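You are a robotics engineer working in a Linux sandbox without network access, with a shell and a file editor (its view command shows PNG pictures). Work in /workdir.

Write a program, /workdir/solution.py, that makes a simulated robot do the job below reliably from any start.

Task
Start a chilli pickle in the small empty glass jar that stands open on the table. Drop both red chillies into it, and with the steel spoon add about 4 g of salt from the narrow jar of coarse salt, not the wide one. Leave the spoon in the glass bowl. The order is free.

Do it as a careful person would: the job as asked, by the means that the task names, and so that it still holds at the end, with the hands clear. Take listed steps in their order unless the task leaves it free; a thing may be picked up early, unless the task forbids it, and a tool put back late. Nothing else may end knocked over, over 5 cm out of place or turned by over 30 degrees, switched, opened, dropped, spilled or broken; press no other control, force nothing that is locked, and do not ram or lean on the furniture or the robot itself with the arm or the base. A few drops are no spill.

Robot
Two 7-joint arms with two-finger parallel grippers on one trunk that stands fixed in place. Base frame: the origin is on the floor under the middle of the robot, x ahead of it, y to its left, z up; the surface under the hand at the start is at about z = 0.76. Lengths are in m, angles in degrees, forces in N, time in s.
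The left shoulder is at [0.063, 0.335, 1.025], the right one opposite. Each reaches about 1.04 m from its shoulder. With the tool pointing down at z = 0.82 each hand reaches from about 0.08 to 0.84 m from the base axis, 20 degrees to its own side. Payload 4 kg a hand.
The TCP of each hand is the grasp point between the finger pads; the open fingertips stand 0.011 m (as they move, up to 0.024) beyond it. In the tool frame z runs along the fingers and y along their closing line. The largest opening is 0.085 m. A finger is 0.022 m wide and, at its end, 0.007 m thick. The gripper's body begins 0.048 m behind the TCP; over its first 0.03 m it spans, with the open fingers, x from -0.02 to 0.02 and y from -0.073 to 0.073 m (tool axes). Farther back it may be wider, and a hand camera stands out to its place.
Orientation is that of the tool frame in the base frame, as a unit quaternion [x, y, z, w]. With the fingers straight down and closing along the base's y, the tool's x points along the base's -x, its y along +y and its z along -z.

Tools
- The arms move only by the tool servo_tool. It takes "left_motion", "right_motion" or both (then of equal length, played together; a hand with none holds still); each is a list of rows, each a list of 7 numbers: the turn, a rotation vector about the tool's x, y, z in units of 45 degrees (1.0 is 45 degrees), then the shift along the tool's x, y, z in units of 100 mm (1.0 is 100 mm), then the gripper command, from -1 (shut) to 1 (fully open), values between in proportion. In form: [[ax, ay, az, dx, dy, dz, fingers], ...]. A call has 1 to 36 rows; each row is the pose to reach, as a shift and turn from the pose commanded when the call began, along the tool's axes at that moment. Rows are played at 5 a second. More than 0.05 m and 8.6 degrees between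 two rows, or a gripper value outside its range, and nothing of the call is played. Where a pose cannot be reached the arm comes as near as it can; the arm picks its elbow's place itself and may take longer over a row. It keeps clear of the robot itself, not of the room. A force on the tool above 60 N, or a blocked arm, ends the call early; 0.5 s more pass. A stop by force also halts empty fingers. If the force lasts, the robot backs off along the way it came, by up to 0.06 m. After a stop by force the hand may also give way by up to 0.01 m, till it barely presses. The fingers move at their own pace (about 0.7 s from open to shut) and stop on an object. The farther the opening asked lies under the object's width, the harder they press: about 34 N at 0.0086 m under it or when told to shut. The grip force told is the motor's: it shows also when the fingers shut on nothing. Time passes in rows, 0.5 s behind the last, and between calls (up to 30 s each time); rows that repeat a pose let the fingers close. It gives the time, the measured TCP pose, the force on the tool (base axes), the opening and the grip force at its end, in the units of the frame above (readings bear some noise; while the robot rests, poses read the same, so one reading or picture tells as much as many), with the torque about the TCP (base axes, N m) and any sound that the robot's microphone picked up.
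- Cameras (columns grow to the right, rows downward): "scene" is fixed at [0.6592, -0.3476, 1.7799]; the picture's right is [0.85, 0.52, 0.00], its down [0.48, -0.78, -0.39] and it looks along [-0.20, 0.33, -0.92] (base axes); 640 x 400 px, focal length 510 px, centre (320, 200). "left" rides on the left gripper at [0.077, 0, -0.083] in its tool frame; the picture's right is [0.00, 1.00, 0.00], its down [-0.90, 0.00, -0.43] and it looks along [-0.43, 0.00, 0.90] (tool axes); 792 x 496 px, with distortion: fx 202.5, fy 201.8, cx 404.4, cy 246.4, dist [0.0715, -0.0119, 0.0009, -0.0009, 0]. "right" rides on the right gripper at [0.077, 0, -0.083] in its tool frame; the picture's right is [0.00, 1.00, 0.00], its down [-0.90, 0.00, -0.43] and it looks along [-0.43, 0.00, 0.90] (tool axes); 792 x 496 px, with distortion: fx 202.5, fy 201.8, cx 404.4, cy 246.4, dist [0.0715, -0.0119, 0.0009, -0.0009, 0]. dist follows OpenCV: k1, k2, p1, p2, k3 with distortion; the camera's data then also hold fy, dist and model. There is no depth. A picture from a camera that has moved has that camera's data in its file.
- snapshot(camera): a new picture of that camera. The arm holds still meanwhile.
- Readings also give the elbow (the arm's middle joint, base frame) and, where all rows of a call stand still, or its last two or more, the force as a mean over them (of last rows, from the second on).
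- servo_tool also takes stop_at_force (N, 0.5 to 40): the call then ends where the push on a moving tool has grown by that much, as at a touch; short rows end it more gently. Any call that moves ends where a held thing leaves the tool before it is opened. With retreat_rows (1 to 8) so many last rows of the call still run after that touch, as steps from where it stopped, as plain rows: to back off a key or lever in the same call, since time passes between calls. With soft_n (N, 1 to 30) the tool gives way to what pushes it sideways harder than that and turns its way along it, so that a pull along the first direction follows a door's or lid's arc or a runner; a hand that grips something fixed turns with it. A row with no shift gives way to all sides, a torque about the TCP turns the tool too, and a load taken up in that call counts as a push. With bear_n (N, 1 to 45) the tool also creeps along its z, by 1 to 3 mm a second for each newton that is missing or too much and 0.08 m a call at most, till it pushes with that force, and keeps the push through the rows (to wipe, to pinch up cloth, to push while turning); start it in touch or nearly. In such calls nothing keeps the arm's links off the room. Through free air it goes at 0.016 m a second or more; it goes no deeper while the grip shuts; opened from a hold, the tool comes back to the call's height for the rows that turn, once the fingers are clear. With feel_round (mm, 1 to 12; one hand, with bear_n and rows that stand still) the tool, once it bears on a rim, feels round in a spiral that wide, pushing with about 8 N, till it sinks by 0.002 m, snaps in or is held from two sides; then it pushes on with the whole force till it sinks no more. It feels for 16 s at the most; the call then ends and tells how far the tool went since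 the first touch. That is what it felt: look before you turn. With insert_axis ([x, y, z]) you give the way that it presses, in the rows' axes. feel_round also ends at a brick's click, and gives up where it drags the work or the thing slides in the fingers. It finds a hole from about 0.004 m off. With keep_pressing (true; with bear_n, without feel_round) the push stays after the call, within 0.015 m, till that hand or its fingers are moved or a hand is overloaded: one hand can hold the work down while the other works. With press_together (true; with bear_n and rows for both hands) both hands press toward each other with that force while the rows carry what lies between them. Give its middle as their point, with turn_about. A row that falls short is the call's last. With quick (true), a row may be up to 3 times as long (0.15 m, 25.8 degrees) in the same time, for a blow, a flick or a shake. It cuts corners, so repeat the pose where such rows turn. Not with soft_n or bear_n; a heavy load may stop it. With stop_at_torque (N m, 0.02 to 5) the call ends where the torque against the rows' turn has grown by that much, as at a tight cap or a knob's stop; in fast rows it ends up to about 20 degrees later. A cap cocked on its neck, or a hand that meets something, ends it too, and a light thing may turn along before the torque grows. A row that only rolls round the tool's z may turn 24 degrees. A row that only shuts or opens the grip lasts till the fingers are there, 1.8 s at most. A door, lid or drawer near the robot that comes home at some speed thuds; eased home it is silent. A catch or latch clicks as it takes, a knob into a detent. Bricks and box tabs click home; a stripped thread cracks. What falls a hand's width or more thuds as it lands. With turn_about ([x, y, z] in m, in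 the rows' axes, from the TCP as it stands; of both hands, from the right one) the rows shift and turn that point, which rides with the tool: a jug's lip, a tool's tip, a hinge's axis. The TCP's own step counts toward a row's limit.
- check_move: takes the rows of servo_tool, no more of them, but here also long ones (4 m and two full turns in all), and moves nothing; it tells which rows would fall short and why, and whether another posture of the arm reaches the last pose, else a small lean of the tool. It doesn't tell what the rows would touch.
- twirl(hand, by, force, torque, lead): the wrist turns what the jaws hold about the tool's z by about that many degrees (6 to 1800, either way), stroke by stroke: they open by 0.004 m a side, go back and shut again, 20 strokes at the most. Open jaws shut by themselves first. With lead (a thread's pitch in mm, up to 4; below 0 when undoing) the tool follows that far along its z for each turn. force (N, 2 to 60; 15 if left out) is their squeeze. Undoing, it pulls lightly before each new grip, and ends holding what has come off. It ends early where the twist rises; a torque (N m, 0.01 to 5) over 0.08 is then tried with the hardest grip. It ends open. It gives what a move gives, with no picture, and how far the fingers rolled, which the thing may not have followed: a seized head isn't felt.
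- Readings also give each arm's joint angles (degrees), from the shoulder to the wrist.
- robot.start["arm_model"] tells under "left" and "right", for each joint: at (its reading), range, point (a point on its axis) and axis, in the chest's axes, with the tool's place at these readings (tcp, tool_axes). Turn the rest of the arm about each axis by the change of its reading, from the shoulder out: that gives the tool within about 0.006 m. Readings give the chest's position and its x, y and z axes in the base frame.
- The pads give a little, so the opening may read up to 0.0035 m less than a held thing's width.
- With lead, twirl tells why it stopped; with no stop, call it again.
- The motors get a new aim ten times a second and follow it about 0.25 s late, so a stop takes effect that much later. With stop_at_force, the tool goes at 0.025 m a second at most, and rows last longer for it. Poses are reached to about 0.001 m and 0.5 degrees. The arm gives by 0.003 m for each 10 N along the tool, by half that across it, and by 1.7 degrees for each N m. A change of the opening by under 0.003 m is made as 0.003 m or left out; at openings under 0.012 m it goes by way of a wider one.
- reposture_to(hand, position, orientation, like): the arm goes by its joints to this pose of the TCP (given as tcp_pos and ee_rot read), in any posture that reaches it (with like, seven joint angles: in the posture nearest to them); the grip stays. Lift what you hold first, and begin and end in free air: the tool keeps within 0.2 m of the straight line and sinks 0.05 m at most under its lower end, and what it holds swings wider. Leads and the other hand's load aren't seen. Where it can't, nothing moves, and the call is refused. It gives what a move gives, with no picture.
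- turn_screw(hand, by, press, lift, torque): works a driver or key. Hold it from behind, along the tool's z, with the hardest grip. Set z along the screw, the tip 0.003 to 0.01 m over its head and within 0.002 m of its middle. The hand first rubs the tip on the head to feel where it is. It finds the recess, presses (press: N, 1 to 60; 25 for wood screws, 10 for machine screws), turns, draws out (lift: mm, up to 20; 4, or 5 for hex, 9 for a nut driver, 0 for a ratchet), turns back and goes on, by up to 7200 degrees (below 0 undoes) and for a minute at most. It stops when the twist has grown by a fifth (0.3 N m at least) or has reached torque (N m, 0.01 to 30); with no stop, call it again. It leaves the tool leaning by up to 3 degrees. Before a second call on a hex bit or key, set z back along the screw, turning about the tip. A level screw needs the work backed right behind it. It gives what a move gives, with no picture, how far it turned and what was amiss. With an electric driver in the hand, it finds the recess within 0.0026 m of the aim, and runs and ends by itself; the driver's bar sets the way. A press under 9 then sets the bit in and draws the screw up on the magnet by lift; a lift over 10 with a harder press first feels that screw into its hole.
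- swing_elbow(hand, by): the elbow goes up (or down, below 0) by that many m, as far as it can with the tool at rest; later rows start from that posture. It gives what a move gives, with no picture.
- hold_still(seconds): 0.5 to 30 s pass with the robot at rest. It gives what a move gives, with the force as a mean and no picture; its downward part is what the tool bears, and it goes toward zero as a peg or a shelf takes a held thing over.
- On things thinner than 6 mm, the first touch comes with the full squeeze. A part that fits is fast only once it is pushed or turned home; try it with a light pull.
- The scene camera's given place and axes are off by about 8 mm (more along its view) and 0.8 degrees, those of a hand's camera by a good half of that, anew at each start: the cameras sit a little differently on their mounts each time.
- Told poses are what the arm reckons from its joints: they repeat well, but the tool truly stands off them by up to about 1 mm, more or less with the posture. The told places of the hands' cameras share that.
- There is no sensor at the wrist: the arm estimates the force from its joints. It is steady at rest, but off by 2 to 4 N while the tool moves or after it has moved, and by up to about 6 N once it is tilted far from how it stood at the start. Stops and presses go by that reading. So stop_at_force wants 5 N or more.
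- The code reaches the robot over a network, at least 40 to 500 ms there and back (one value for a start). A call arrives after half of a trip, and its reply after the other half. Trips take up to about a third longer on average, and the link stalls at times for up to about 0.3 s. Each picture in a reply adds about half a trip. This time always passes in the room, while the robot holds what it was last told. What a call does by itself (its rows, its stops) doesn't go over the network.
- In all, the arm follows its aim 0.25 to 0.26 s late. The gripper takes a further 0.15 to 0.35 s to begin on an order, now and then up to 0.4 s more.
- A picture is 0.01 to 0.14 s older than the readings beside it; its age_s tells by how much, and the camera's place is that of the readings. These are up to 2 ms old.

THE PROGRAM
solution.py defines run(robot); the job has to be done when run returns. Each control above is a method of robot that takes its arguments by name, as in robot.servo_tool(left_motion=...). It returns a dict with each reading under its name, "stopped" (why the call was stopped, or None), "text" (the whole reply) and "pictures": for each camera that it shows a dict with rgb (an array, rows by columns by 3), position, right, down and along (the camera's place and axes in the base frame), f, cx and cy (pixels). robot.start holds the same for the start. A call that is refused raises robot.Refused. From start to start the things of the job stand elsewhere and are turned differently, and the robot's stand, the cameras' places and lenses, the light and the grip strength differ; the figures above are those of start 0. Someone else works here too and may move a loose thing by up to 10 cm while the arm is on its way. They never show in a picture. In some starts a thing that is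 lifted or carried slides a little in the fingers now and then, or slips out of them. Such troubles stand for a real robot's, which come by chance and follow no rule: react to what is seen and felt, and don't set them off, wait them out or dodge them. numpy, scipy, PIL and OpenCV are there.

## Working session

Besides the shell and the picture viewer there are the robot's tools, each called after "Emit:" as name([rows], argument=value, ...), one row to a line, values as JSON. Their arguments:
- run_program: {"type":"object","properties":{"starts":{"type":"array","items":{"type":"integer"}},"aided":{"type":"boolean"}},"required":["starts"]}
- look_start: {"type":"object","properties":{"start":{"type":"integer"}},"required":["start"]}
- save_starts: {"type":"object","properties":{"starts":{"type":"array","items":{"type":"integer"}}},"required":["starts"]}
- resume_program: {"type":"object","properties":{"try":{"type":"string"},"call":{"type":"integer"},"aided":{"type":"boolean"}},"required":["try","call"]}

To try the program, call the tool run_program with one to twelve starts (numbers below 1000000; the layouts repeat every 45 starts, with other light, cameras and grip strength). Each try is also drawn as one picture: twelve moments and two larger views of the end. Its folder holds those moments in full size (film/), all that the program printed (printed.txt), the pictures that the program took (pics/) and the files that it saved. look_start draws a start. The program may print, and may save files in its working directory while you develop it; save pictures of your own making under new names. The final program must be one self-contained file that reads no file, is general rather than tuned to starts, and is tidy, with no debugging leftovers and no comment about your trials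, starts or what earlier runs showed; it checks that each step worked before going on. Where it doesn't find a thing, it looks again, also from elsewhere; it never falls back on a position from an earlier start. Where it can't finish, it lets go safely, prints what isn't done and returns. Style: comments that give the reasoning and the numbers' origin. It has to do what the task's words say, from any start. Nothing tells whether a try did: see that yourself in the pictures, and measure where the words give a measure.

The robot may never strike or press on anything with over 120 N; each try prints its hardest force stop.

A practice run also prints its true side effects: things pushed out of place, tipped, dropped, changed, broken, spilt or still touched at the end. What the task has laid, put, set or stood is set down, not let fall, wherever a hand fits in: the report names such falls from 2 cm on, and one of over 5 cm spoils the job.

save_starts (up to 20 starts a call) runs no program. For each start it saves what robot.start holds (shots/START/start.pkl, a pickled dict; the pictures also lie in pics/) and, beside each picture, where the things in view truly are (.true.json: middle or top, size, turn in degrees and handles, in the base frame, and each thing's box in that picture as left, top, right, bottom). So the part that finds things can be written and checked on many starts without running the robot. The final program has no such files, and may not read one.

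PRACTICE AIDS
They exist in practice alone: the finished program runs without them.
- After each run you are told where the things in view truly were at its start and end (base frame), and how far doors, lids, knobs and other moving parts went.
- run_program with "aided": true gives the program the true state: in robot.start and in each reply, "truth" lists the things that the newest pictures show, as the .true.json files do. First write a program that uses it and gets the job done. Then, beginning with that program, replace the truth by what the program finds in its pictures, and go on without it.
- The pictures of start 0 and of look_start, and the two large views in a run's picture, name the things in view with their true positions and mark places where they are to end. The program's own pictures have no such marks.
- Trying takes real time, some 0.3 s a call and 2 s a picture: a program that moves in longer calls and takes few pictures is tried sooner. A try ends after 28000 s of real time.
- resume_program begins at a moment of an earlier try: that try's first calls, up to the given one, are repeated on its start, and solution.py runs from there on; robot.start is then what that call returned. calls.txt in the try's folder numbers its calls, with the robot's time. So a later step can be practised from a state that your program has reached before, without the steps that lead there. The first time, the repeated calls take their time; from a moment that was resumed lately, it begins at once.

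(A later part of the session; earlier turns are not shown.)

```bash
cd /workdir && cat src/60_job.py src/80_chillies.py src/90_run.py
```

```text
# ---------------------------------------------------------------- handling and looking

# Where the hands look from: position, azimuth and dip of the tool. The camera looks 25 degrees lower.
VIEWS = (("left", (0.48, 0.27, 1.04), -8, 56), ("right", (0.46, -0.22, 1.04), 15, 56),
         ("right", (0.68, -0.17, 1.02), 20, 42), ("left", (0.78, 0.25, 1.02), -12, 42))
MORE_VIEWS = (("left", (0.72, 0.45, 1.04), 20, 42), ("right", (0.70, -0.45, 1.04), -15, 42),
              ("right", (0.55, -0.10, 1.06), 35, 65), ("left", (0.55, 0.10, 1.06), -35, 65))
NEAR_VIEWS = (("right", (0.42, -0.28, 1.05), 0, 70), ("left", (0.42, 0.08, 1.05), -20, 70))
REST = {"left": pose((0.52, 0.33, 1.05), axes(heading(0, 50), UP)),
        "right": pose((0.57, -0.28, 1.05), axes(heading(58, 15), UP))}


class Slipped(Exception):
    """A thing has left the fingers, or was never between them."""


def back(T, distance):
    return shifted(T, -distance * T[:3, 2])


class Worker(Hands):
    """Knows where the vessels stand and what the hands hold, and keeps checking both."""

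    def __init__(self, robot):
        super().__init__(robot)
        self.pictures = [self.picture(h, robot.start) for h in HANDS]
        self.places = {}                        # middle of each vessel's rim
        self.held = {h: None for h in HANDS}
        self.in_hand = {}                       # pose of the held thing in the tool frame
        self.bulk = {}                          # balls round it, in its own frame
        self.width = {}                         # opening that the fingers read on it

    def go(self, hand, *poses, **options):
        arrived = self.move(hand, *poses, **options)
        self.feel(hand, arrived)
        if not arrived:
            raise GiveUp("the %s hand was stopped (%s)" % (hand, self.now["stopped"]))

    def go_best(self, hand, options, **more):
        try:
            index = self.reach(hand, options, **more)
        except GiveUp:
            self.feel(hand, False)
            raise
        self.feel(hand, True)
        return index

    def feel(self, hand, arrived):
        """Fingers that have lost their thing shut further."""
        if self.held[hand] and not arrived:
            self.now = self.robot.hold_still(seconds=1.0)
        for h in HANDS:
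            if self.held[h] and self.opening(h) < 0.5 * self.width[h]:
                name, self.held[h], self.load[h] = self.held[h], None, []
                raise Slipped("the %s slipped out of the %s hand" % (name, h))

    def grasp(self, hand, name, widths, in_hand, balls):
        """Shuts the fingers; balls (x, y, z, radius) give the thing's bulk in its own frame."""
        before, width = self.opening(hand), self.fingers(hand, 0.0)
        DEBUG('   grasp', hand, name, width, self.now[hand + '_finger_force'], self.now[hand + '_contact_force'], self.now['time_s'])
        if not widths[0] <= width <= widths[1]:
            self.fingers(hand, before)
            self.go(hand, back(self.aim[hand], 0.06), step=0.02)
            raise Slipped("the %s hand did not get hold of the %s" % (hand, name))
        self.held[hand], self.width[hand], self.bulk[hand] = name, width, balls
        self.hold(hand, in_hand)

    def hold(self, hand, in_hand):
        self.in_hand[hand] = in_hand
        self.load[hand] = [(*carry(in_hand, ball[:3]), ball[3]) for ball in self.bulk[hand]]

    def release(self, hand, opening):
        self.held[hand], self.load[hand] = None, []
        self.fingers(hand, opening)

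    def holding(self, hand, thing):
        """The tool pose that has the held thing at this pose."""
        return thing @ inverse(self.in_hand[hand])

    def rise(self, hand):
        """Straight up, till the hand is over the jars; at full stretch it has to draw in, too."""
        here = self.aim[hand]
        if here[2, 3] < 0.95:
            inward = unit((self.arms[hand].shoulder - here[:3, 3]) * [1, 1, 0])
            ends = [shifted(here, (0.96 - here[2, 3]) * UP + more * inward) for more in (0, 0.03, 0.08)]
            short = self.arms[hand].follow(np.tile(self.joints(hand), (3, 1)), [line(here, end) for end in ends])[1].max(1)
            self.go(hand, ends[int(np.argmin(np.maximum(short, 0.002)))], step=0.025)

    def rest(self, hand):
        self.go_best(hand, [(0, [REST[hand]])], opening=None if self.held[hand] else 0.085)

    def insist(self, step, times=5):
        """A step starts from what it sees, so after a slip it is simply begun again."""
        for remaining in range(times)[::-1]:
            try:
                return step()
            except Slipped as slip:
                print(slip)
                DEBUG('SLIP', slip, self.now['time_s'], self.now['stopped'], [self.tool(h)[:3, 3].round(3) for h in HANDS])
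                if not remaining:
                    raise GiveUp(slip)

    def look_from(self, hand, position, azimuth, dip):
        self.go_best(hand, [(0, [pose(position, axes(heading(azimuth, dip), UP))])], opening=0.085)
        return self.picture(hand)

    def note(self, name, place):
        self.places[name] = place
        self.room.glass[name] = (place[0], place[1], RIMS[name][2], RIMS[name][1] + 0.001)
        self.room.clear(place, RIMS[name][2] + 0.03)

    def place(self, name):
        if name not in self.places:
            raise GiveUp("the %s was not found" % name)
        return self.places[name]

    def survey(self):
        """Looks over the table, sets the cameras right and finds the three vessels."""
        for views in (VIEWS, MORE_VIEWS):
            self.pictures += [self.look_from(*view) for view in views]
            calibrate(self.pictures[-8:], self.mounts)
            self.room.survey(self.pictures)
            for name in ("salt jar", "glass bowl", "empty jar"):
                others = [place for other, place in self.places.items() if other != name]
                place, score = find_vessel(self.pictures, name, *WORKTOP, others)
                DEBUG(name, place.round(4), round(score, 2))
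                if score > 0.27:
                    self.note(name, place)
            if len(self.places) == 3:
                return

    def view(self, hand):
        """A picture in which what the hand holds is known to hide the room."""
        picture = self.picture(hand)
        picture.cover = [(*carry(picture.tool, ball[:3]), ball[3]) for ball in self.load[hand]]
        return picture

    def still_there(self, name, hand):
        """Checks a vessel's place and makes it more exact. One that is off by over 4 mm may be on the
        move, so two looks have to agree. Returns the last picture, or None if the vessel is gone."""
        for _ in range(4):
            picture, last = self.view(hand), self.places[name]
            place, score = find_vessel([picture], name, last, 0.012)
            DEBUG('   check', name, place.round(4), (place - last).round(4), round(score, 2), TRUTH(name))
            if score < 0.24:
                return None
            self.note(name, place)
            if np.linalg.norm(place - last) < 0.004:
                return picture
        return None

    def find_again(self, name, hand):
        """A vessel is not where it was: it may have been moved by up to 0.1 m. The hand looks from
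        higher up and from both sides; it does not turn, so that it spills nothing."""
        self.rise(hand)
        raised, pictures = shifted(self.aim[hand], 0.025 * UP), []
        forward = azimuth_of(raised[:3, 2] + 0.3 * raised[:3, 0])
        others = [place for other, place in self.places.items() if other != name]
        for side, behind, reach in ((-0.07, 0.05, 0.13), (0.07, 0.05, 0.13), (-0.13, 0.13, 0.25), (0.13, 0.13, 0.25)):
            for share in (1, 0.5, 0):
                spot = shifted(raised, share * side * heading(forward + 90) - behind * heading(forward))
                if self.can(hand, [spot], (name,)):
                    self.go(hand, spot, step=0.025)
                    break
            pictures.append(self.view(hand))
            place, score = find_vessel(pictures[-3:], name, self.places[name], reach, others)
            DEBUG('   again', name, place.round(4), round(score, 2), TRUTH(name))
            if len(pictures) > 1 and score > 0.27:
                return self.note(name, place)
        raise GiveUp("the %s is not to be seen" % name)

    def come_to(self, hand, name, options_for, closer=0, **more):
        """Goes to the first pose of the best option for that vessel, and on by so many more, and makes
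        sure at each that the vessel has not been moved meanwhile. Returns the option's index and the
        last picture."""
        for _ in range(4):
            index = self.go_best(hand, options_for(self.place(name)), **more)
            picture = self.still_there(name, hand)
            for k in range(1, closer + 1):
                if picture:
                    self.go(hand, options_for(self.places[name])[index][1][k], step=0.02, swing=5)
                    picture = self.still_there(name, hand)
            if picture:
                return index, picture
            self.find_again(name, hand)
        raise GiveUp("the %s does not stay in its place" % name)


# ---------------------------------------------------------------- the chillies

POD_BALLS = [(x, 0, 0, 0.008) for x in (-0.05, -0.035, -0.02, 0.02, 0.035, 0.05)]     # the stalk may be at either end
FINGERTIP = 0.024           # beyond the TCP, with the fingers nearly shut


def pinch(pod, side, pitch, lean):
    """The fingertips either side of a lying pod, their lowest corner 0.5 mm over the table. The tool
    stands upright with its x along the pod, or is pitched along it and leant across it to reach further."""
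    R = axes(-UP, side * pod[:3, 0]) @ turn([0, 1, 0], pitch) @ turn([1, 0, 0], lean)
    height = TABLE + 0.0005 - FINGERTIP * R[2, 2] + 0.011 * abs(R[2, 0]) + 0.012 * abs(R[2, 1])
    across = -0.008 * min(1, pitch / 20)
    along = (pod[2, 3] - height - across * R[2, 0]) / R[2, 2]
    return pose(pod[:3, 3] - R @ [across, 0, along], R)


def pinch_keys(grip):
    """From 0.11 m back the whole pod shows beyond the fingers."""
    return [back(grip, 0.11), back(grip, 0.022), grip, shifted(back(grip, 0.06), 0.07 * UP)]


class Job(Salter):
    def __init__(self, robot):
        super().__init__(robot)
        self.pods = []              # last known poses of the red chillies on the table
        self.pods_in = 0

    def look_around(self):
        self.survey()
        self.pods = find_chillies(self.pictures, Grid.around(*WORKTOP, 0.002))[:2]
        if "glass bowl" in self.places:
            self.see_spoon(self.pictures)

    def chillies_outside(self, pictures, grid):
        """A pod that is in the jar shows through the glass, so the jar is blanked out."""
        x, y, _ = self.place("empty jar")
        for picture in pictures:
            picture.cover = picture.cover + [(x, y, z, 0.046) for z in (0.78, 0.81, 0.84)]
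        return find_chillies(pictures, grid)

    def search_chillies(self):
        for hand in HANDS:
            self.rise(hand)
        pictures = []
        for views in (NEAR_VIEWS, VIEWS, MORE_VIEWS):
            pictures += [self.look_from(*view) for view in views]
            self.pods = self.chillies_outside(pictures, Grid.around(*WORKTOP, 0.002))[:2 - self.pods_in]
            if self.pods:
                return
        raise GiveUp("no further red chilli is to be seen")

    def drop_options(self, hand, rim, in_hand):
        """The hand lies nearly level, so that the pod hangs into the mouth. Its lower end, up to 58 mm from
        the fingers, leans back toward the hand and stays 9 mm inside the glass; the fingers keep 7 mm over it."""
        pitch = abs(dip_of(UP * in_hand[2, 0] + heading(0) * abs(in_hand[0, 0])))
        toward = azimuth_of(rim - self.arms[hand].shoulder)
        found = []
        for more, dip in itertools.product(range(-45, 46, 15), (-5, 5, 15, 25, 33)):
            if 5 <= dip + pitch <= 46:
                ahead = max(0, 0.058 * np.sin(np.radians(dip + pitch)) - 0.022)
                height = max(0.006, 0.019 + in_hand[0, 3] - (0.0315 + ahead) * np.tan(np.radians(dip)))
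                R = axes(heading(toward + more, dip), UP)
                drop = pose(rim + ahead * heading(toward + more) + height * UP - R @ in_hand[:3, 3], R)
                found.append((abs(more) / 30 + abs(dip + pitch - 25) / 5,
                              [shifted(drop, 0.075 * UP), drop, shifted(back(drop, 0.04), 0.08 * UP)]))
        return found

    def plan_pinch(self, pod):
        """The best hand for that pod, its ways of pinching it as (penalty, way), and whether it also reaches the jar."""
        self.room.open_up(pod[:3, 3], 0.14)
        plans = []
        for hand in HANDS:
            ways = list(itertools.product((1, -1), (0, 15, 28, 40), (0, -15, 15)))
            options = [(way[1] / 2 + abs(way[2]), pinch_keys(pinch(pod, *way))) for way in ways]
            ranked = self.rank(hand, options, 0.036, HANDS)
            if ranked:
                best = ways[ranked[0][1]]
                drops = self.rank(hand, self.drop_options(hand, self.place("empty jar"), inverse(pinch(pod, *best)) @ pod), 0.01,
                                  HANDS + ("empty jar",))
                plans.append((ranked[0][0] + (drops[0][0] if drops else 1000), hand,
                              [(penalty, way) for (penalty, _), way in zip(options, ways) if way[1] <= best[1]], bool(drops)))
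        DEBUG('   pinch plans', [(round(p[0], 1), p[1]) for p in plans])
        return min(plans, key=lambda plan: plan[0])[1:] if plans else None

    def pick_chilli(self, hand, ways):
        """Returns False where the first of the known pods turns out to lie elsewhere."""
        pod = self.pods.pop(0)
        other = HANDS[1 - HANDS.index(hand)]
        self.rise(hand)
        self.rest(other)
        index = self.go_best(hand, [(penalty, pinch_keys(pinch(pod, *way))) for penalty, way in ways], opening=0.036)
        TAG('pod')
        seen = self.chillies_outside([self.view(hand)], Grid.around(pod[:3, 3], 0.17, 0.001))
        seen = [p for p in seen if all(gap(p, known)[0] > 0.025 for known in self.pods)]
        DEBUG('   pod', pod[:3, 3].round(4), [p[:3, 3].round(4) for p in seen], ways[index], TRUTH('chilli'))
        if not seen:
            return False
        seen = min(seen, key=lambda p: gap(p, pod)[0])
        if seen[:3, 0] @ pod[:3, 0] < 0:
            seen = seen @ pose(rotation=turn(UP, 180))
        self.pods.insert(0, seen)
        if gap(seen, pod)[0] > 0.02 or gap(seen, pod)[1] > 20:
            return False
        _, near, grip, up = pinch_keys(pinch(seen, *ways[index][1]))
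        self.go(hand, near, step=0.025)
        self.move(hand, grip, step=0.005, stop_at_force=12)
        self.grasp(hand, "chilli", (0.003, 0.015), inverse(grip) @ seen, POD_BALLS)
        self.go(hand, up, step=0.02)
        return True

    def drop_chilli(self, hand):
        def options(rim):
            return self.drop_options(hand, rim, self.in_hand[hand])

        self.rise(hand)
        index, _ = self.come_to(hand, "empty jar", options, closer=1, skip=("empty jar",))
        _, drop, away = options(self.places["empty jar"])[index][1]
        self.go(hand, drop)
        self.release(hand, 0.028)
        self.pods.pop(0)
        self.go(hand, away, step=0.02)
        self.fingers(hand, 0.085)
        TAG('dropped')
        picture = self.view(hand)
        beside = [p for p in self.chillies_outside([picture], Grid.around(self.places["empty jar"], 0.17, 0.001))
                  if all(gap(p, known)[0] > 0.025 for known in self.pods)]
        DEBUG('   dropped', len(beside), TRUTH('chilli'))
        self.pods += beside[:1]
        self.pods_in += not beside

    def lay_chilli_down(self, hand):
        """On free cloth in the middle, where the other hand can take it."""
        self.rise(hand)
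        points = self.room.grid.points(TABLE + POD_RADIUS)
        free = self.room.cloth.copy()
        for x, y, radius, _ in [*self.room.glass.values(), *[(*pod[:2, 3], 0.05, 0) for pod in self.pods[1:]]]:
            free &= np.hypot(points[..., 0] - x, points[..., 1] - y) > radius
        room = np.minimum(ndimage.distance_transform_edt(free) * self.room.grid.step, 0.1)
        spot = self.room.grid.at(peak(room - 0.1 * np.hypot(points[..., 0] - 0.45, points[..., 1]))[0], TABLE + POD_RADIUS)
        pods = [pose(spot, axes(UP, heading(azimuth))) for azimuth in range(0, 360, 20)]
        options = [(0, pinch_keys(shifted(self.holding(hand, pod), 0.001 * UP))) for pod in pods]
        index = self.go_best(hand, options)
        _, near, down, up = options[index][1]
        self.go(hand, near, step=0.025)
        self.move(hand, down, step=0.005, stop_at_force=10)
        self.release(hand, 0.03)
        self.pods[0] = pods[index]
        self.go(hand, up, step=0.025)

    def add_chillies(self):
        out_of_reach = 0
        for _ in range(10):
            if self.pods_in == 2:
                return
            if not self.pods:
                self.search_chillies()
            plan = self.plan_pinch(self.pods[0])
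            if not plan:
                out_of_reach += 1
                if out_of_reach > len(self.pods):
                    raise GiveUp("%d lie out of reach" % len(self.pods))
                self.pods.append(self.pods.pop(0))
                continue
            hand, ways, reaches_jar = plan
            try:
                if self.pick_chilli(hand, ways):
                    self.drop_chilli(hand) if reaches_jar else self.lay_chilli_down(hand)
            except Slipped:
                # It has fallen about where the hand is now; the next look tells where.
                self.pods[0][:2, 3] = carry(self.tool(hand), (0, 0, FINGERTIP))[:2]
                raise
        raise GiveUp("only %d got into the jar" % self.pods_in)

    def let_go(self):
        """Whatever has gone wrong, nothing stays in the hands and they end clear of the things."""
        for hand in HANDS:
            if self.held[hand] == "chilli":
                self.lay_chilli_down(hand)
            self.rise(hand)
            self.rest(hand)


def run(robot):
    """The salt goes in first, while the jar's floor is bare and the grains on it can be counted."""
    job = Job(robot)
    steps = (("look over the table", job.look_around), ("add the salt", job.add_salt),
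             ("put the salt jar back", job.return_salt_jar), ("leave the spoon in the glass bowl", job.return_spoon),
             ("drop both red chillies in", job.add_chillies), ("clear the hands", job.let_go))
    for text, step in steps:
        try:
            job.insist(step)
        except (GiveUp, robot.Refused) as reason:
            print("Not done: %s (%s)." % (text, reason))
        DEBUG('STEP', text, job.now['time_s'])
    print("In the jar: about %.1f g of salt and %d red chillies." % (job.salt, job.pods_in))
```

```bash
cd /workdir && sed -n 1,240p src/70_salt.py
```

```text
# ---------------------------------------------------------------- the salt

SALT_WANTED = 4.0
SPOON_TIP = np.array([-0.004, 0, 0.168])
SPOON_BALLS = [(0, 0, z, 0.008) for z in (0.06, 0.08, 0.1)] + [(-0.004, 0, z, 0.017) for z in (0.128, 0.153)]
JAR_TILT = 75               # the salt heaps at about 45 degrees, so it gathers at the low wall and stays in
JAR_ROLL = 50               # about the jar's axis, which brings the left camera over its mouth
UPRIGHT, DRAWN_BACK, OVER_SPOON = 0, 1, 3       # indices into a station's poses
SHOW = (0.018, 0.006, -10)  # where in the salt jar's mouth the spoon is shown to the left camera
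GRAMS_PER_DEPTH = 500       # each mm that the spoon goes further into the heap loads half a gram


def spoon_at(place, azimuth, dip, roll=0.0):
    """Pose of the spoon with its tip at that place."""
    R = axes(heading(azimuth, dip), UP) @ turn([0, 0, 1], roll)
    return pose(place - R @ SPOON_TIP, R)


def spoon_in_jar(jar, depth, low, slant, roll=0.0):
    """Pose of the spoon in the tilted jar: its tip so deep under the rim and so far from the axis
    toward the low wall, its handle steeper than the axis by slant."""
    axis = jar[:3, 2]
    down = -unit(UP - axis * axis[2])
    return spoon_at(jar[:3, 3] - depth * axis + low * down, azimuth_of(-axis), dip_of(-axis) + slant, roll)


def from_behind(spoon):
    """The right hand takes the handle's last 40 mm, in line with it; it keeps 15 mm from the bowl's rim."""
    grip = spoon @ pose((0, 0, 0.017))
    return [shifted(back(grip, 0.075), 0.02 * UP), back(grip, 0.05), grip, shifted(back(grip, 0.01), 0.09 * UP)]


class Salter(Worker):
    """The salt lies 90 mm down in a jar with a mouth of 56 mm, where a spoon can't be levelled. So the
    left hand tilts that jar toward the spoon in the right hand."""

    def __init__(self, robot):
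        super().__init__(robot)
        self.salt = 0.0             # grams in the pickle jar
        self.heap = 0.0655          # depth under the tilted jar's rim at which the spoon meets salt
        self.home = None            # pose in which the salt jar stood
        self.station = None         # its poses for scooping
        self.jar_fit = 0.34         # least score at which the jar is taken as seen in the hand
        self.spoon = None           # pose of the spoon in the glass bowl, as long as that is known

    # -- the spoon

    def see_spoon(self, pictures):
        spoon, fit = find_leaning_spoon(pictures, self.place("glass bowl"))
        self.spoon = spoon if fit > 0.22 else None
        for along in (0, 0.03) * (fit > 0.22):
            self.room.clear(carry(spoon, (0, 0, along)), 0.035)
        return self.spoon is not None

    def look_for_spoon(self):
        """Both hands look into the glass bowl, then again from elsewhere."""
        for hand in HANDS:
            self.rise(hand)
        for more, dip in ((0, 50), (35, 35)):
            pictures = []
            for hand in HANDS:
                def options(bowl):
                    toward = azimuth_of(bowl - self.arms[hand].shoulder) + more * (1 if hand == "right" else -1)
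                    return [(abs(aside) / 20 + far * 10, [pose(bowl - far * z, axes(z, UP))]) for aside in (0, -20, 20)
                            for z in [heading(toward + aside, dip)] for far in (0.2, 0.26)]

                pictures.append(self.come_to(hand, "glass bowl", options, opening=0.085)[1])
                if self.see_spoon(pictures):
                    return
                self.rest(hand)
        raise GiveUp("the spoon is not to be seen in the glass bowl")

    def spoon_still_there(self, hand):
        """A last look before the fingers go to the handle."""
        picture = self.still_there("glass bowl", hand)
        if not picture:
            self.spoon = None
            self.find_again("glass bowl", hand)
        return bool(picture) and self.see_spoon([picture])

    def turn_spoon(self, turns):
        """The left hand pinches the handle from above and turns the spoon round in its bowl by one
        of these (penalty, degrees)."""
        def keys(by, dip, side, swing):
            outward = azimuth_of(-self.spoon[:3, 2])
            z = heading(outward, dip)
            grip = pose(carry(self.spoon, (0, 0, 0.029)) - 0.014 * z, axes(z, side * heading(outward, dip - 90)))
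            steps = np.linspace(0, by, 1 + int(np.ceil(abs(by) / swing)))
            arc = [swung(shifted(grip, 0.012 * UP), self.places["glass bowl"], UP, step) for step in steps]
            view = shifted(back(grip, 0.08), 0.02 * UP - 0.07 * heading(outward) * (side > 0))     # the bowl clear of the fingers
            return [view, back(grip, 0.06), grip, *arc, shifted(arc[-1], -0.0115 * UP), shifted(back(arc[-1], 0.05), 0.04 * UP)]

        ways = [(penalty + abs(dip - 70) / 10 + (side < 0), (by, dip, side))
                for penalty, by in turns for dip in (50, 60, 70, 85) for side in (1, -1)]
        index = self.go_best("left", [(p, keys(*way, 30)) for p, way in ways], opening=0.085, skip=("glass bowl",))
        planned = self.spoon
        if not self.spoon_still_there("left") or gap(planned, self.spoon)[0] > 0.025:
            return
        _, over, grip, *arc, down, away = keys(*ways[index][1], 7.5)
        spoon, self.spoon = self.spoon, None
        self.go("left", over, opening=0.036, step=0.015)
        self.go("left", grip, step=0.015)
        self.grasp("left", "spoon", (0.009, 0.016), inverse(grip) @ spoon, [])
        self.go("left", arc[0], step=0.006)
        self.go("left", *arc[1:], swing=8)
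        self.go("left", down, step=0.004)
        self.release("left", 0.036)
        self.go("left", away)
        self.spoon = swung(spoon, self.places["glass bowl"], UP, ways[index][1][0])

    def take_spoon(self):
        """The scoop needs the spoon in line with the right hand. Where its handle points away from
        that hand, the left one turns it first."""
        for _ in range(7):
            if self.spoon is None:
                self.look_for_spoon()
            bowl = self.places["glass bowl"]
            off = wrap(azimuth_of(self.arms["right"].shoulder - bowl) - azimuth_of(-self.spoon[:3, 2]))
            turns = [0] + [wrap(off + more) for more in range(-45, 46, 15)]
            options = [(abs(wrap(by - off)) / 15, from_behind(swung(self.spoon, bowl, UP, by))) for by in turns]
            ranked = self.rank("right", options, 0.036, ("glass bowl", "left"))
            if not ranked:
                raise GiveUp("the right hand cannot get at the spoon")
            costs = {turns[index]: cost for cost, index, _ in ranked[::-1]}
            if costs.get(0, np.inf) > ranked[0][0] + 8:
                good = sorted(costs, key=costs.get)[:3]
                whole = [(costs[by] + abs(by + more) / 90, by + more) for by in good for more in (0, -360 * np.sign(by))]
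                partly = [(30, part * by) for _, by in whole[:2] for part in (0.35, 0.6)]
                self.make_way("right", bowl)
                self.turn_spoon(whole + partly)
                continue
            self.make_way("left", bowl)
            planned = self.spoon
            self.go_best("right", [(0, from_behind(planned))], opening=0.036, skip=("glass bowl",))
            if self.spoon_still_there("right") and gap(planned, self.spoon)[0] < 0.025:
                spoon, self.spoon = self.spoon, None
                _, near, grip, up = from_behind(spoon)
                self.go("right", near, grip, step=0.015)
                self.grasp("right", "spoon", (0.009, 0.016), inverse(grip) @ spoon, SPOON_BALLS)
                self.go("right", up, step=0.02)
                return self.rest("right")
        raise GiveUp("the spoon could not be taken")

    def make_way(self, hand, place):
        if np.linalg.norm(self.aim[hand][:3, 3] - place) < 0.27 and gap(self.aim[hand], REST[hand])[0] > 0.01:
            self.rest(hand)

    def see_held_spoon(self, picture=None):
        """The handle slides between the pads now and then. Returns whether it still lies along the fingers."""
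        seen, fit = fit_held_spoon(picture or self.picture("right"), self.tool("right"), self.in_hand["right"])
        if fit > 0.22:
            self.hold("right", seen)
        return self.in_hand["right"][2, 2] > np.cos(np.radians(18))

    def lay_spoon_down(self):
        """Leans the spoon in the glass bowl, 1 mm over where it will rest."""
        def options(bowl):
            toward = azimuth_of(self.arms["right"].shoulder - bowl)
            rests = leaning(bowl, np.array([[toward + more, 0, SPOON_OVERHANG, SPOON_SLOPE, 0.001] for more in range(-45, 46, 15)]))
            grips = [self.holding("right", rest) for rest in rests]
            return [(abs(k - 3), [shifted(back(grip, 0.01), 0.09 * UP), shifted(grip, 0.015 * UP), grip, back(grip, 0.05),
                                  shifted(back(grip, 0.075), 0.02 * UP)]) for k, grip in enumerate(grips)]

        index, picture = self.come_to("right", "glass bowl", options, skip=("glass bowl",))
        self.see_held_spoon(picture)
        _, near, grip, *away = options(self.places["glass bowl"])[index][1]
        self.go("right", near, step=0.02)
        self.go("right", grip, step=0.005)
        self.release("right", 0.036)
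        self.go("right", *away, step=0.025)
        self.spoon_still_there("right")
        self.rise("right")

    # -- the salt jar

    def take_salt_jar(self):
        """From the side and low down, near its centre of mass, where the 3.5 N of its weight cannot
        turn it between the pads. The palm stays just clear of the glass."""
        def options(rim):
            toward = azimuth_of(rim - self.arms["left"].shoulder)
            found = []
            for more, dip, rise in itertools.product(range(-60, 61, 12), (20, 26), (0.0, 0.05)):
                short = 0.002 if dip == 20 else 0.0055
                grip = pose([*rim[:2], TABLE + 0.052] - short * heading(toward + more), axes(heading(toward + more, dip), UP))
                held = inverse(pose([*rim[:2], TABLE + JAR_HEIGHT], axes(UP, grip[:3, 2]))) @ grip
                found.append((abs(more) / 25 + (dip - 20) / 2 + rise * 10,
                              [shifted(back(grip, 0.095), (0.015 + rise) * UP), shifted(back(grip, 0.055), rise / 2 * UP),
                               grip, shifted(grip, 0.14 * UP), *[jar @ held for jar in self.station_at(0.62, 0.18, 0)]]))
            return found

        self.rise("left")
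        index, _ = self.come_to("left", "salt jar", options, closer=1, opening=0.085, skip=("salt jar",))
        _, near, grip, up, *_ = options(self.places["salt jar"])[index][1]
        self.go("left", near, grip, step=0.015)
        self.home = pose([*self.places["salt jar"][:2], TABLE + JAR_HEIGHT], axes(UP, grip[:3, 2]))
        self.grasp("left", "salt jar", (0.069, 0.079), inverse(grip) @ self.home, [(0, 0, -0.085, 0.04), (0, 0, -0.03, 0.04)])
        self.station = None
        del self.room.glass["salt jar"]
        self.go("left", up, step=0.02)

    def see_held_jar(self):
        """Whether the jar shows where it should be in the hand. In poor light the score is lower
        throughout, so the same low score is not doubted twice."""
        seen, fit = fit_held_jar(self.picture("left"), self.in_hand["left"])
        if fit < self.jar_fit or abs(self.opening("left") - self.width["left"]) > 0.004:
            self.jar_fit = min(self.jar_fit, max(0.85 * fit, 0.24))
            return False
        self.hold("left", seen)
        return True

    def jar_sits_well(self):
        """A jar that has slid far would lead the spoon's handle against the left camera."""
        if not self.see_held_jar():
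            return False
        camera = carry(inverse(self.in_hand["left"]), (0.077, 0, -0.083))
        DEBUG('   camera in jar frame', camera.round(4))
        return camera[0] < -0.035 and camera[2] < 0.05

    def move_jar(self, stage):
        """Along the station's poses, from the one that the jar is nearest to."""
        keys = [self.holding("left", jar) for jar in self.station]
        now = int(np.argmin([np.dot(gap(self.aim["left"], key), (1, 0.003)) for key in keys]))
        way = keys[now + 1:stage + 1] if stage > now else keys[stage:now][::-1]
        self.go("left", *way or [keys[stage]], step=0.02, swing=6)

    def put_salt_jar_back(self):
        """To the place and the turn that it had. It is lowered till the table takes it: the last 8 mm
        by feel, or the last 90 where it may hang lower in the hand than it did."""
        if self.station:
            self.move_jar(UPRIGHT)
            self.station = None
            self.go_best("left", [(0, [self.holding("left", shifted(self.home, 0.15 * UP))])], steady=True)
        sure = self.see_held_jar()
        self.go("left", self.holding("left", shifted(self.home, 0.09 * UP)), step=0.025)
        if sure:
            self.go("left", self.holding("left", shifted(self.home, 0.025 * UP)), step=0.025)
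            self.see_held_jar()
            self.go("left", self.holding("left", shifted(self.home, 0.006 * UP)), step=0.008)
```

```bash
cd /workdir && sed -n 240,460p src/70_salt.py; cat dev/mock.py dev/debug.py dev/devlib.py
```

```text
            self.go("left", self.holding("left", shifted(self.home, 0.006 * UP)), step=0.008)
        self.move("left", self.holding("left", shifted(self.home, -0.002 * UP)), step=0.002 if sure else 0.004, stop_at_force=8)
        DEBUG('   set down', sure, self.now['stopped'], (self.tool('left') @ self.in_hand['left'])[:3, 3] - self.home[:3, 3], self.now['left_contact_force'])
        self.release("left", 0.085)
        self.note("salt jar", self.home[:3, 3])
        here = self.aim["left"]
        self.go("left", back(here, 0.055), shifted(back(here, 0.095), 0.065 * UP), step=0.02)
        self.still_there("salt jar", "left")

    # -- scooping

    def station_at(self, x, y, more):
        """Poses of the jar at a place for scooping: upright, tilted but drawn back, and in two steps
        pushed over the spoon. It tilts toward the right hand."""
        middle = np.array([x, y, 1.01])
        forward = azimuth_of(middle - self.arms["left"].shoulder) + more
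        upright = pose(middle + 0.06 * UP, axes(UP, heading(forward)))
        tilted = swung(upright, middle, heading(forward), JAR_TILT)
        tilted = swung(tilted, middle, tilted[:3, 2], -JAR_ROLL)
        away = 0.13 * heading(forward + 90)
        return shifted(upright, away), shifted(tilted, away), back(tilted, 0.055), tilted

    def in_jar(self, jar, *keys):
        return [self.holding("right", spoon_in_jar(jar, *key)) for key in keys]

    def scoop_keys(self, jar, depth):
        """The tip slides along the low wall, 4 mm over the glass, and rises out of the heap."""
        return self.in_jar(jar, (0.045, 0.016, 15), (0.058, 0.0295, 15), (depth, 0.0295, 15),
                           (depth - 0.002, 0.012, 0), (0.068, -0.004, -10), SHOW)

    def shed_keys(self, jar, roll):
        return self.in_jar(jar, (0.068, 0, -5), (0.068, 0, -5, -roll), (0.068, 0, -5), SHOW)

    def work_keys(self, jar):
        return self.in_jar(jar, SHOW) + self.scoop_keys(jar, 0.08) + self.shed_keys(jar, 60)

    def go_to_station(self):
        """The place where both arms move most freely, and that leaves the pickle jar clear."""
        stations = [self.station_at(*at) for at in itertools.product((0.54, 0.62, 0.70), (0.08, 0.16, 0.24), (-15, 0, 15))]
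        target = self.places["empty jar"]
        costs = np.array([50.0 * max(0, 0.2 - np.linalg.norm((jars[1][:3, 3] - target)[:2])) for jars in stations])
        for hand, options in (("left", [[self.holding("left", jar) for jar in jars] for jars in stations]),
                              ("right", [self.work_keys(jars[-1]) for jars in stations])):
            paths = [route([self.aim[hand]] + keys, 0.04, 12) for keys in options]
            postures = self.arms[hand].follow(np.tile(self.joints(hand), (len(paths), 1)), paths)
            costs += self.costs(hand, *postures, self.opening(hand), HANDS)
        DEBUG('   stations', np.sort(costs)[:6].round(1), stations[np.argmin(costs)][-1][:3, 3].round(2), round(azimuth_of(stations[np.argmin(costs)][0][:3, 0])))
        if costs.min() >= 100:
            raise GiveUp("the two hands have no place to work together")
        self.station = stations[np.argmin(costs)]
        self.go("left", *[self.holding("left", jar) for jar in self.station[:2]], swing=6)

    def bring_spoon(self):
        """The spoon waits where the jar's mouth will come. Returns whether it still lies well in the hand."""
        keys = self.work_keys(self.station[-1])
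        if not self.can("right", keys):
            self.go_best("right", [(0, [REST["right"]] + keys)])
        self.go("right", keys[0])
        self.raise_elbow("right")
        if not self.see_held_spoon():
            return False
        self.go("right", *self.in_jar(self.station[-1], SHOW))
        return True

    def weigh_by_eye(self, heaped):
        picture = self.picture("left")
        seen, fit = fit_held_spoon(picture, self.tool("right"), self.in_hand["right"], close=True)
        if fit > 0.22:
            self.hold("right", seen)
        grams = salt_on_spoon(picture, self.tool("right") @ self.in_hand["right"], heaped)
        DEBUG('   LOAD', heaped, round(grams, 2), self.now['time_s'])
        return grams

    def fill_spoon(self, least, most):
        """Scoops deeper while there is too little, and tips some back while there is too much. A spoon
        rolled by 42 degrees keeps about 3 g, at 54 next to nothing. Returns the grams on it."""
        jar, aim = self.station[-1], (least + most) / 2 if most < 2 else 0.85 * most
        self.move_jar(OVER_SPOON)
        load, roll = self.weigh_by_eye(False), 0
        for remaining in range(10)[::-1]:
            if load < least and remaining > 1:
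                depth = float(np.clip(self.heap + (aim - load / 2) / GRAMS_PER_DEPTH, 0.061, 0.081))
                keys = self.scoop_keys(jar, depth)
                way = route([self.aim["right"]] + keys[:2], 0.012, 6) + route(keys[1:5], 0.006, 5) + line(*keys[4:], 0.012)
                if not self.play("right", way):
                    self.feel("right", False)
                    self.go("right", *keys[3:], step=0.006, swing=5)
                before, load, roll = load, self.weigh_by_eye(True), 0
                self.heap = depth - (load - before / 2) / GRAMS_PER_DEPTH + 0.001 * (load < before + 0.1)
                DEBUG('   scooped', round(depth, 4), 'heap', round(self.heap, 4))
            elif load > most:
                roll = max(roll + 3, np.interp(aim, (0.4, 1.5, 3.0, 4.0), (51, 47, 42, 38))) if remaining else 70
                self.go("right", *self.shed_keys(jar, roll), step=0.017, swing=7.5)
                load = self.weigh_by_eye(False)
                DEBUG('   shed', roll)
            else:
                break
        self.feel("right", True)
        self.move_jar(DRAWN_BACK)
        return load

    # -- into the pickle jar

    def dump_options(self, rim):
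        """The spoon comes level to the side of the mouth, then over it, tips its point down to the height
        of the rim and rolls over. It keeps 12 mm from the glass, more than a grain, so none can jam there.
        Rows: the tip's place ahead of, left of and over the mouth's middle; dip; share of the roll."""
        found = []
        toward = azimuth_of(rim - self.arms["right"].shoulder)
        for more, steep, roll in itertools.product(range(-15, 76, 15), (48, 36), (-80, 80)):
            rise = 0.0004 * (48 - steep)
            rows = ((0, 0.055, 0.06, 3, 0), (0.006, 0, 0.026, 10, 0), (0.005, 0, 0.009, 25, 0), (0.005, 0, rise - 0.002, steep, 0),
                    (0.010, 0, rise, steep, 0.5), (0.012, 0, rise + 0.001, steep, 1), (0.008, 0, 0.035, steep, 1))
            level = axes(UP, heading(toward + more))
            keys = [spoon_at(rim + level @ place, toward + more, dip, share * roll) for *place, dip, share in rows]
            found.append((abs(more - 40) / 25 + (48 - steep) / 3, [self.holding("right", key) for key in keys]))
        return found

    def empty_spoon(self):
        index, picture = self.come_to("right", "empty jar", self.dump_options, closer=1, skip=("empty jar",),
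                                      steady=True, step=0.025, swing=5)
        # Salt on the spoon makes it seem higher than it is, so only a sinking is believed.
        before = self.in_hand["right"]
        self.see_held_spoon(picture)
        if carry(self.in_hand["right"], SPOON_TIP)[0] > carry(before, SPOON_TIP)[0] - 0.003:
            self.hold("right", before)
        keys = self.dump_options(self.places["empty jar"])[index][1]
        way = route([self.aim["right"]] + keys[2:-1], 0.008, 7) + [keys[-2]] + line(*keys[-2:], 0.02)
        self.feel("right", self.play("right", way))

    def top_views(self, rim):
        """Poses from which the right camera sees the jar's whole floor through its mouth, past the fingers."""
        toward = azimuth_of(rim - self.arms["right"].shoulder)
        mount = inverse(self.pictures[1].tool) @ self.pictures[1].place()
        found = []
        for more, (dip, roll), side, z in itertools.product(range(-30, 61, 15), ((33, 62), (42, 70)), (-1, 1), (1.0, 1.04, 1.09)):
            R = axes(heading(toward + more, dip), UP) @ turn([0, 0, 1], side * roll)
            eye = np.array([*rim[:2], z]) - 0.012 * heading(toward + more)
            found.append((abs(more - 20) / 30 + (z - 1) * 60, [pose(eye - R @ mount[:3, 3], R)]))
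        return found

    def count_salt(self):
        """Grams in the pickle jar, or None where the camera cannot be brought over it. From more than
        22 mm off its axis the neck hides part of the floor."""
        for _ in range(2):
            try:
                self.go_best("right", self.top_views(self.places["empty jar"]), steady=True)
            except GiveUp:
                return None
            TAG('count')
            picture = self.view("right")
            place, score = find_vessel([picture], "empty jar", self.places["empty jar"], 0.04)
            DEBUG('   top view', place.round(4), round(score, 2), TRUTH('empty jar'))
            if score < 0.35:
                self.find_again("empty jar", "right")
                continue
            self.note("empty jar", place)
            if np.linalg.norm((picture.eye - place)[:2]) < 0.022:
                return salt_in_jar(picture, place)
        return None

    def add_salt(self):
        """Salt can't be taken out again, and the amount on the spoon is known less well than that in the
        jar. So the first spoonful is a little short, and smaller ones make up for what is counted."""
        self.place("empty jar"), self.place("salt jar")
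        for _ in range(9):
            missing = SALT_WANTED - self.salt
            if missing < 0.35:
                return
            if not self.held["right"]:
                if self.held["left"]:
                    self.put_salt_jar_back()
                    self.rest("left")
                self.take_spoon()
                self.see_held_spoon()
            if not self.held["left"]:
                self.take_salt_jar()
            if not self.station and self.jar_sits_well():
                self.go_to_station()
            if not (self.station and self.jar_sits_well()):
                self.rest("right")
                self.put_salt_jar_back()
            elif not self.bring_spoon():
                self.rest("right")
                self.put_salt_jar_back()
                self.rest("left")
                self.lay_spoon_down()
            else:
                load = self.fill_spoon(0.6 * missing if missing > 2.5 else max(missing - 0.3, 0.15), 0.88 * missing + 0.35)
                self.empty_spoon()
                before, self.salt = self.salt, self.salt + load
                counted = self.count_salt()
                if counted is not None:
                    # Glare or a hidden corner can spoil a count, so it may only correct the estimate so far.
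                    self.salt = float(np.clip(counted, before + 0.55 * load - 0.3, before + 1.45 * load + 0.3))
                DEBUG('   SALT load %.2f counted %s total %.2f' % (load, counted, self.salt), self.now['time_s'])
        raise GiveUp("only about %.1f g are in the jar" % self.salt)

    def return_salt_jar(self):
        if self.held["left"] == "salt jar":
            if self.station:
                self.move_jar(DRAWN_BACK)
            self.rise("right")
            self.rest("right")
            self.put_salt_jar_back()
        self.rise("left")
        self.rest("left")

    def return_spoon(self):
        if self.held["right"] == "spoon":
            self.see_held_spoon()
            self.lay_spoon_down()
        if self.spoon is None:
            self.look_for_spoon()
class MockRobot:
    """kinematics only; pictures come from a survey run, perception is patched by mockjob()"""
    class Refused(Exception): pass
    def __init__(s,n):
        s.start=pickle.load(open(f'/workdir/shots/{n}/start.pkl','rb')); s.now=dict(s.start); s.t=0; s.n=n
        s.arms={h:Arm(s.start,h) for h in HANDS}; s.q={h:np.radians(s.start[h+'_joint angles']) for h in HANDS}
        s.cmd={h:s.arms[h].forward(s.q[h])[0] for h in HANDS}; s.log=[]; s.block={h:0 for h in HANDS}; s.reposes=0; s.pics=0; s.now['stopped']=None
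    def read(s):
        for h in HANDS:
            T=s.arms[h].forward(s.q[h])[0]; s.now[h+'_tcp_pos']=T[:3,3]; s.now[h+'_ee_rot']=Rotation.from_matrix(T[:3,:3]).as_quat(); s.now[h+'_joint angles']=np.degrees(s.q[h])
        s.now['time_s']=round(s.t,1); return dict(s.now)
    def snapshot(s,camera): s.t+=.4; s.pics+=1; return dict(s.start,text='')
    def hold_still(s,seconds): s.t+=seconds; return s.read()
    def servo_tool(s,**k):
        for h in HANDS:
            if h+'_motion' in k:
                rows=k[h+'_motion']; assert 1<=len(rows)<=36
                P=[s.cmd[h]@pose(np.array(r[3:6])*.1,Rotation.from_rotvec(np.array(r[:3])*np.pi/4).as_matrix()) for r in rows]
                for A,B in zip([s.cmd[h]]+P,P):
                    d,a=gap(A,B); assert d<=0.05 and a<=8.6,(d,a)
                qs,e=s.arms[h].follow(s.q[h][None],[route([s.cmd[h]]+P,0.02,4)]); s.q[h]=qs[0,-1]; s.cmd[h]=P[-1]
                if e.max()>0.003: print('   MOCK short',h,e.max(),np.degrees(s.q[h]).round()); s.cmd[h]=s.arms[h].forward(s.q[h])[0]
                s.now[h+'_gripper_width']=max(s.block[h],(rows[-1][6]+1)*0.0425); s.t+=len(rows)*.2+.9
        return s.read()
    def reposture_to(s,hand,position,orientation,like):
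        T=pose(position,Rotation.from_quat(orientation).as_matrix()); q=s.arms[hand].approach(np.radians(like)[None],T[None],10)[0][0]
        s.t+=1+np.degrees(abs(q-s.q[hand]).max())/20; s.q[hand]=q; s.cmd[hand]=T; s.reposes+=1; return s.read()
def _swing(s,hand,by):
    u=s.arms[hand].upright([s.cmd[hand]]); s.q[hand]=u[0 if s.q[hand][5]>0 else 1]; s.t+=3; return s.read()
MockRobot.swing_elbow=_swing
def _survey(self):
    n=self.robot.n
    for v in VIEWS: self.look_from(*v)
    real=glob.glob(f'/workdir/dev/cache_*_{n}.pkl')
    self.room.heights[:]=TABLE; P=self.room.grid.points(0)[...,:2]; T=truth(n)
    for t in T:
        if t['name'] not in RIMS and t['name'] not in('spoon','chilli') and t['foot_top_z'][1]>0.775 and max(t['size'][:2])<0.3:
            m=np.linalg.norm(P-t['centre'][:2],axis=-1)<min(t['size'][:2])/2+0.01; self.room.heights[m]=np.maximum(self.room.heights[m],min(0.885,t['foot_top_z'][1]+0.015))
    b=tfind(n,'glass bowl')[0]; R=turn(UP,b['yaw']+90); bc=np.array(b['centre'])
    for off,r,top in(((.192,.287),.068,.885),((-.148,.007),.045,.82),((-.098,.247),.08,.80),((.07,.27),.04,.83)):
        self.room.heights[np.linalg.norm(P-(bc+R@[*off,0])[:2],axis=-1)<r]=top
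    if real: self.room.survey(survey(n,sorted(real)[-1].split('_')[-2]))
    for name in RIMS: self.note(name,np.array([*tfind(n,name)[0]['centre'][:2],RIMS[name][1]]))
    self.robot.spoon=leaning(self.places['glass bowl'],np.array([[b['yaw']+90+6.7,6.5,.0585,24.4,0]]))[0]
    self.room.cloth=self.room.heights==TABLE
    self.robot.pods=[pose([*t['centre'][:2],TABLE+POD_RADIUS],axes(UP,heading(t['yaw']+90))) for t in tfind(n,'chilli')[:2]]
    self.robot.salt=0
def _grasp(self,hand,name,widths,in_hand,balls):
    self.robot.block[hand]=sum(widths)/2; _g(self,hand,name,widths,in_hand,balls)
    if name=='chilli':
        P=self.robot.pods; P.pop(int(np.argmin([gap(p,self.tool(hand))[0] for p in P])))
def _release(self,hand,opening):
    T=self.tool(hand)@self.in_hand[hand]
    if self.held[hand]=='spoon': self.robot.spoon=T
    if self.held[hand]=='chilli' and T[2,3]<0.8: self.robot.pods.append(T)
    self.robot.block[hand]=0; _r(self,hand,opening)
_g,_r=Job.grasp,Job.release
Job.survey=_survey; Job.grasp=_grasp; Job.release=_release
Job.still_there=lambda s,n,h:s.view(h)
TAG=lambda t:None; TRUTH=lambda n:None
fit_held_spoon=lambda *a,**k:(None,0)
find_leaning_spoon=lambda p,b:(ROBOT.spoon,1)
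find_chillies=lambda p,g:[x.copy() for x in ROBOT.pods if np.all((g.cell(x[:3,3])>0)&(g.cell(x[:3,3])<g.shape))]
find_vessel=lambda p,n,near,*a:(near,1)
fit_held_jar=lambda p,g:(g,1)
def salt_on_spoon(p,s,heaped): return (3.3 if ROBOT.salt==0 else 0.7) if heaped else 0
def salt_in_jar(p,r): ROBOT.salt+=3.3 if ROBOT.salt==0 else 0.7; return ROBOT.salt

import pickle as _pickle
_last = {}
def DEBUG(*a):
    np.set_printoptions(suppress=True, linewidth=200)
    with open('log.txt', 'a') as f: print(*a, file=f)
def TRUTH(name):
    return [t['centre'] for t in _last.get('truth') or [] if t['name'] == name]
def _picture(self, camera, reply=None, _plain=Hands.picture):
    import sys
    reply = reply or self.robot.snapshot(camera=camera)
    p = _plain(self, camera, reply); _last['truth'] = reply.get('truth'); n = _last['n'] = _last.get('n', -1) + 1
    chain = []; f = sys._getframe(1)
    while f and len(chain) < 4: chain.append(f.f_code.co_name); f = f.f_back
    meta = dict(name=camera, told=p.told, mount=p.mount.copy(), opening=p.opening, tools={h: self.tool(h) for h in HANDS}, in_hand=dict(getattr(self, 'in_hand', {})),
                load=dict(self.load), places=dict(getattr(self, 'places', {})), truth=_last['truth'], chain=chain, tag=_last.pop('tag', ''), time=self.now['time_s'])
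    _last.setdefault('metas', []).append(meta)
    with open('metas.pkl', 'wb') as f: _pickle.dump(_last['metas'], f)
    DEBUG('      pic', n, camera, self.now['time_s'], meta['tag'], chain[:3])
    return p
Hands.picture = _picture
def TAG(t): _last['tag'] = t
import glob,json,os,sys,time,pickle
def loadsrc(upto='99'):
    src=''.join(open(f).read() for f in sorted(glob.glob('/workdir/src/*.py')) if os.path.basename(f)[:2]<=upto)
    open('/tmp/_all.py','w').write(src)
    return compile(src,'/tmp/_all.py','exec')
exec(loadsrc()); np.set_printoptions(suppress=True,linewidth=200); DEBUG=print
def new_mounts(): return {n:np.zeros(6) for n in('left','right','scene')}
def loadpic(f,mounts,opening=0.085):
    d=json.load(open(f[:-4]+'.json')); d['rgb']=cv2.imread(f)[:,:,::-1].copy(); n=f[:-4].split('_')[-1]
    p=Picture(d,mounts[n],n); p.opening=opening; p.file=f; return p
def draw(im,p,pts,col=(0,255,0),sc=1,off=(0,0)):
    for u,v in (p.project(pts)-off+0.5)*sc-0.5:
        if abs(u)<1e4 and abs(v)<1e4: cv2.circle(im,(int(round(u)),int(round(v))),1,col,-1)
def zoom(p,box,sc): 
    x0,y0,x1,y1=box; return cv2.resize(p.rgb[y0:y1,x0:x1],None,fx=sc,fy=sc,interpolation=cv2.INTER_CUBIC)
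def tile(ims,cols):
    ims=[np.dstack([i]*3) if i.ndim==2 else i for i in ims]
    H=max(i.shape[0] for i in ims); W=max(i.shape[1] for i in ims)
    ims=[cv2.copyMakeBorder(np.ascontiguousarray(i),0,H-i.shape[0],0,W-i.shape[1],0) for i in ims]
    while len(ims)%cols: ims.append(np.zeros_like(ims[0]))
    return np.vstack([np.hstack(ims[i:i+cols]) for i in range(0,len(ims),cols)])
def save(im,f='/workdir/view/a.png'): cv2.imwrite(f,np.clip(im,0,255).astype(np.uint8)[:,:,::-1])
def truth(s):
    th={}
    for c in ['scene','left','right']:
        for t in json.load(open(f'/workdir/shots/{s}/pics/000_{c}.true.json'))['things']:
            th.setdefault((t['name'],tuple(t['centre'])),t)
    return list(th.values())
def tfind(s,name): return [t for t in truth(s) if t['name']==name]
def survey(s,run='009'):
    f=f'/workdir/dev/cache_{run}_{s}.pkl'; m=new_mounts()
    pics=[loadpic(x,m) for x in sorted(glob.glob(f'/workdir/runs/{run}_start{s}/pics/*.png')) if 'scene' not in x][:6]
    if os.path.exists(f):
        for k,v in pickle.load(open(f,'rb')).items(): m[k][:]=v
    else:
        t=time.time(); n=calibrate(pics,m); print('cal',s,n,round(time.time()-t,1)); pickle.dump(m,open(f,'wb'))
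    return pics
CAM=pose((0.077,0,-0.083),Rotation.from_matrix(np.column_stack([[0,1,0],[-.9026,0,-.4305],[-.4305,0,.9026]])).as_matrix())
def runpics(s,run):
    P=survey(s,run); m={p.name:p.mount for p in P}; out={}
    for f in sorted(glob.glob(f'/workdir/runs/{run}_start{s}/pics/*.png')):
        if 'scene' in f: continue
        p=loadpic(f,m); p.tool=p.told@inverse(CAM); out[os.path.basename(f)[:3] if '000' not in os.path.basename(f) else p.name]=p
    return out
def metapics(s,run):
    """pictures of a run that saved metas.pkl, in the order taken"""
    d=f'/workdir/runs/{run}_start{s}'; M=pickle.load(open(d+'/metas.pkl','rb'))
    files=[f for f in sorted(glob.glob(d+'/pics/*.png')) if 'scene' not in f]; out=[]
    for k,m in enumerate(M):
        cand=[f for f in files if f.endswith(m['name']+'.png')]
        f=min(cand,key=lambda f:np.linalg.norm(np.array(json.load(open(f[:-4]+'.json'))['position'])-m['told'][:3,3])>1e-6); files.remove(f)
        p=loadpic(f,{m['name']:(m['mount'] if k>5 else [x for x in M if x['name']==m['name']][-1]['mount']).copy()},m['opening']); p.tool=m['tools'][m['name']]; p.m=m; p.tag=m['tag']; p.k=k; p.s=s; out.append(p)
    return out
```

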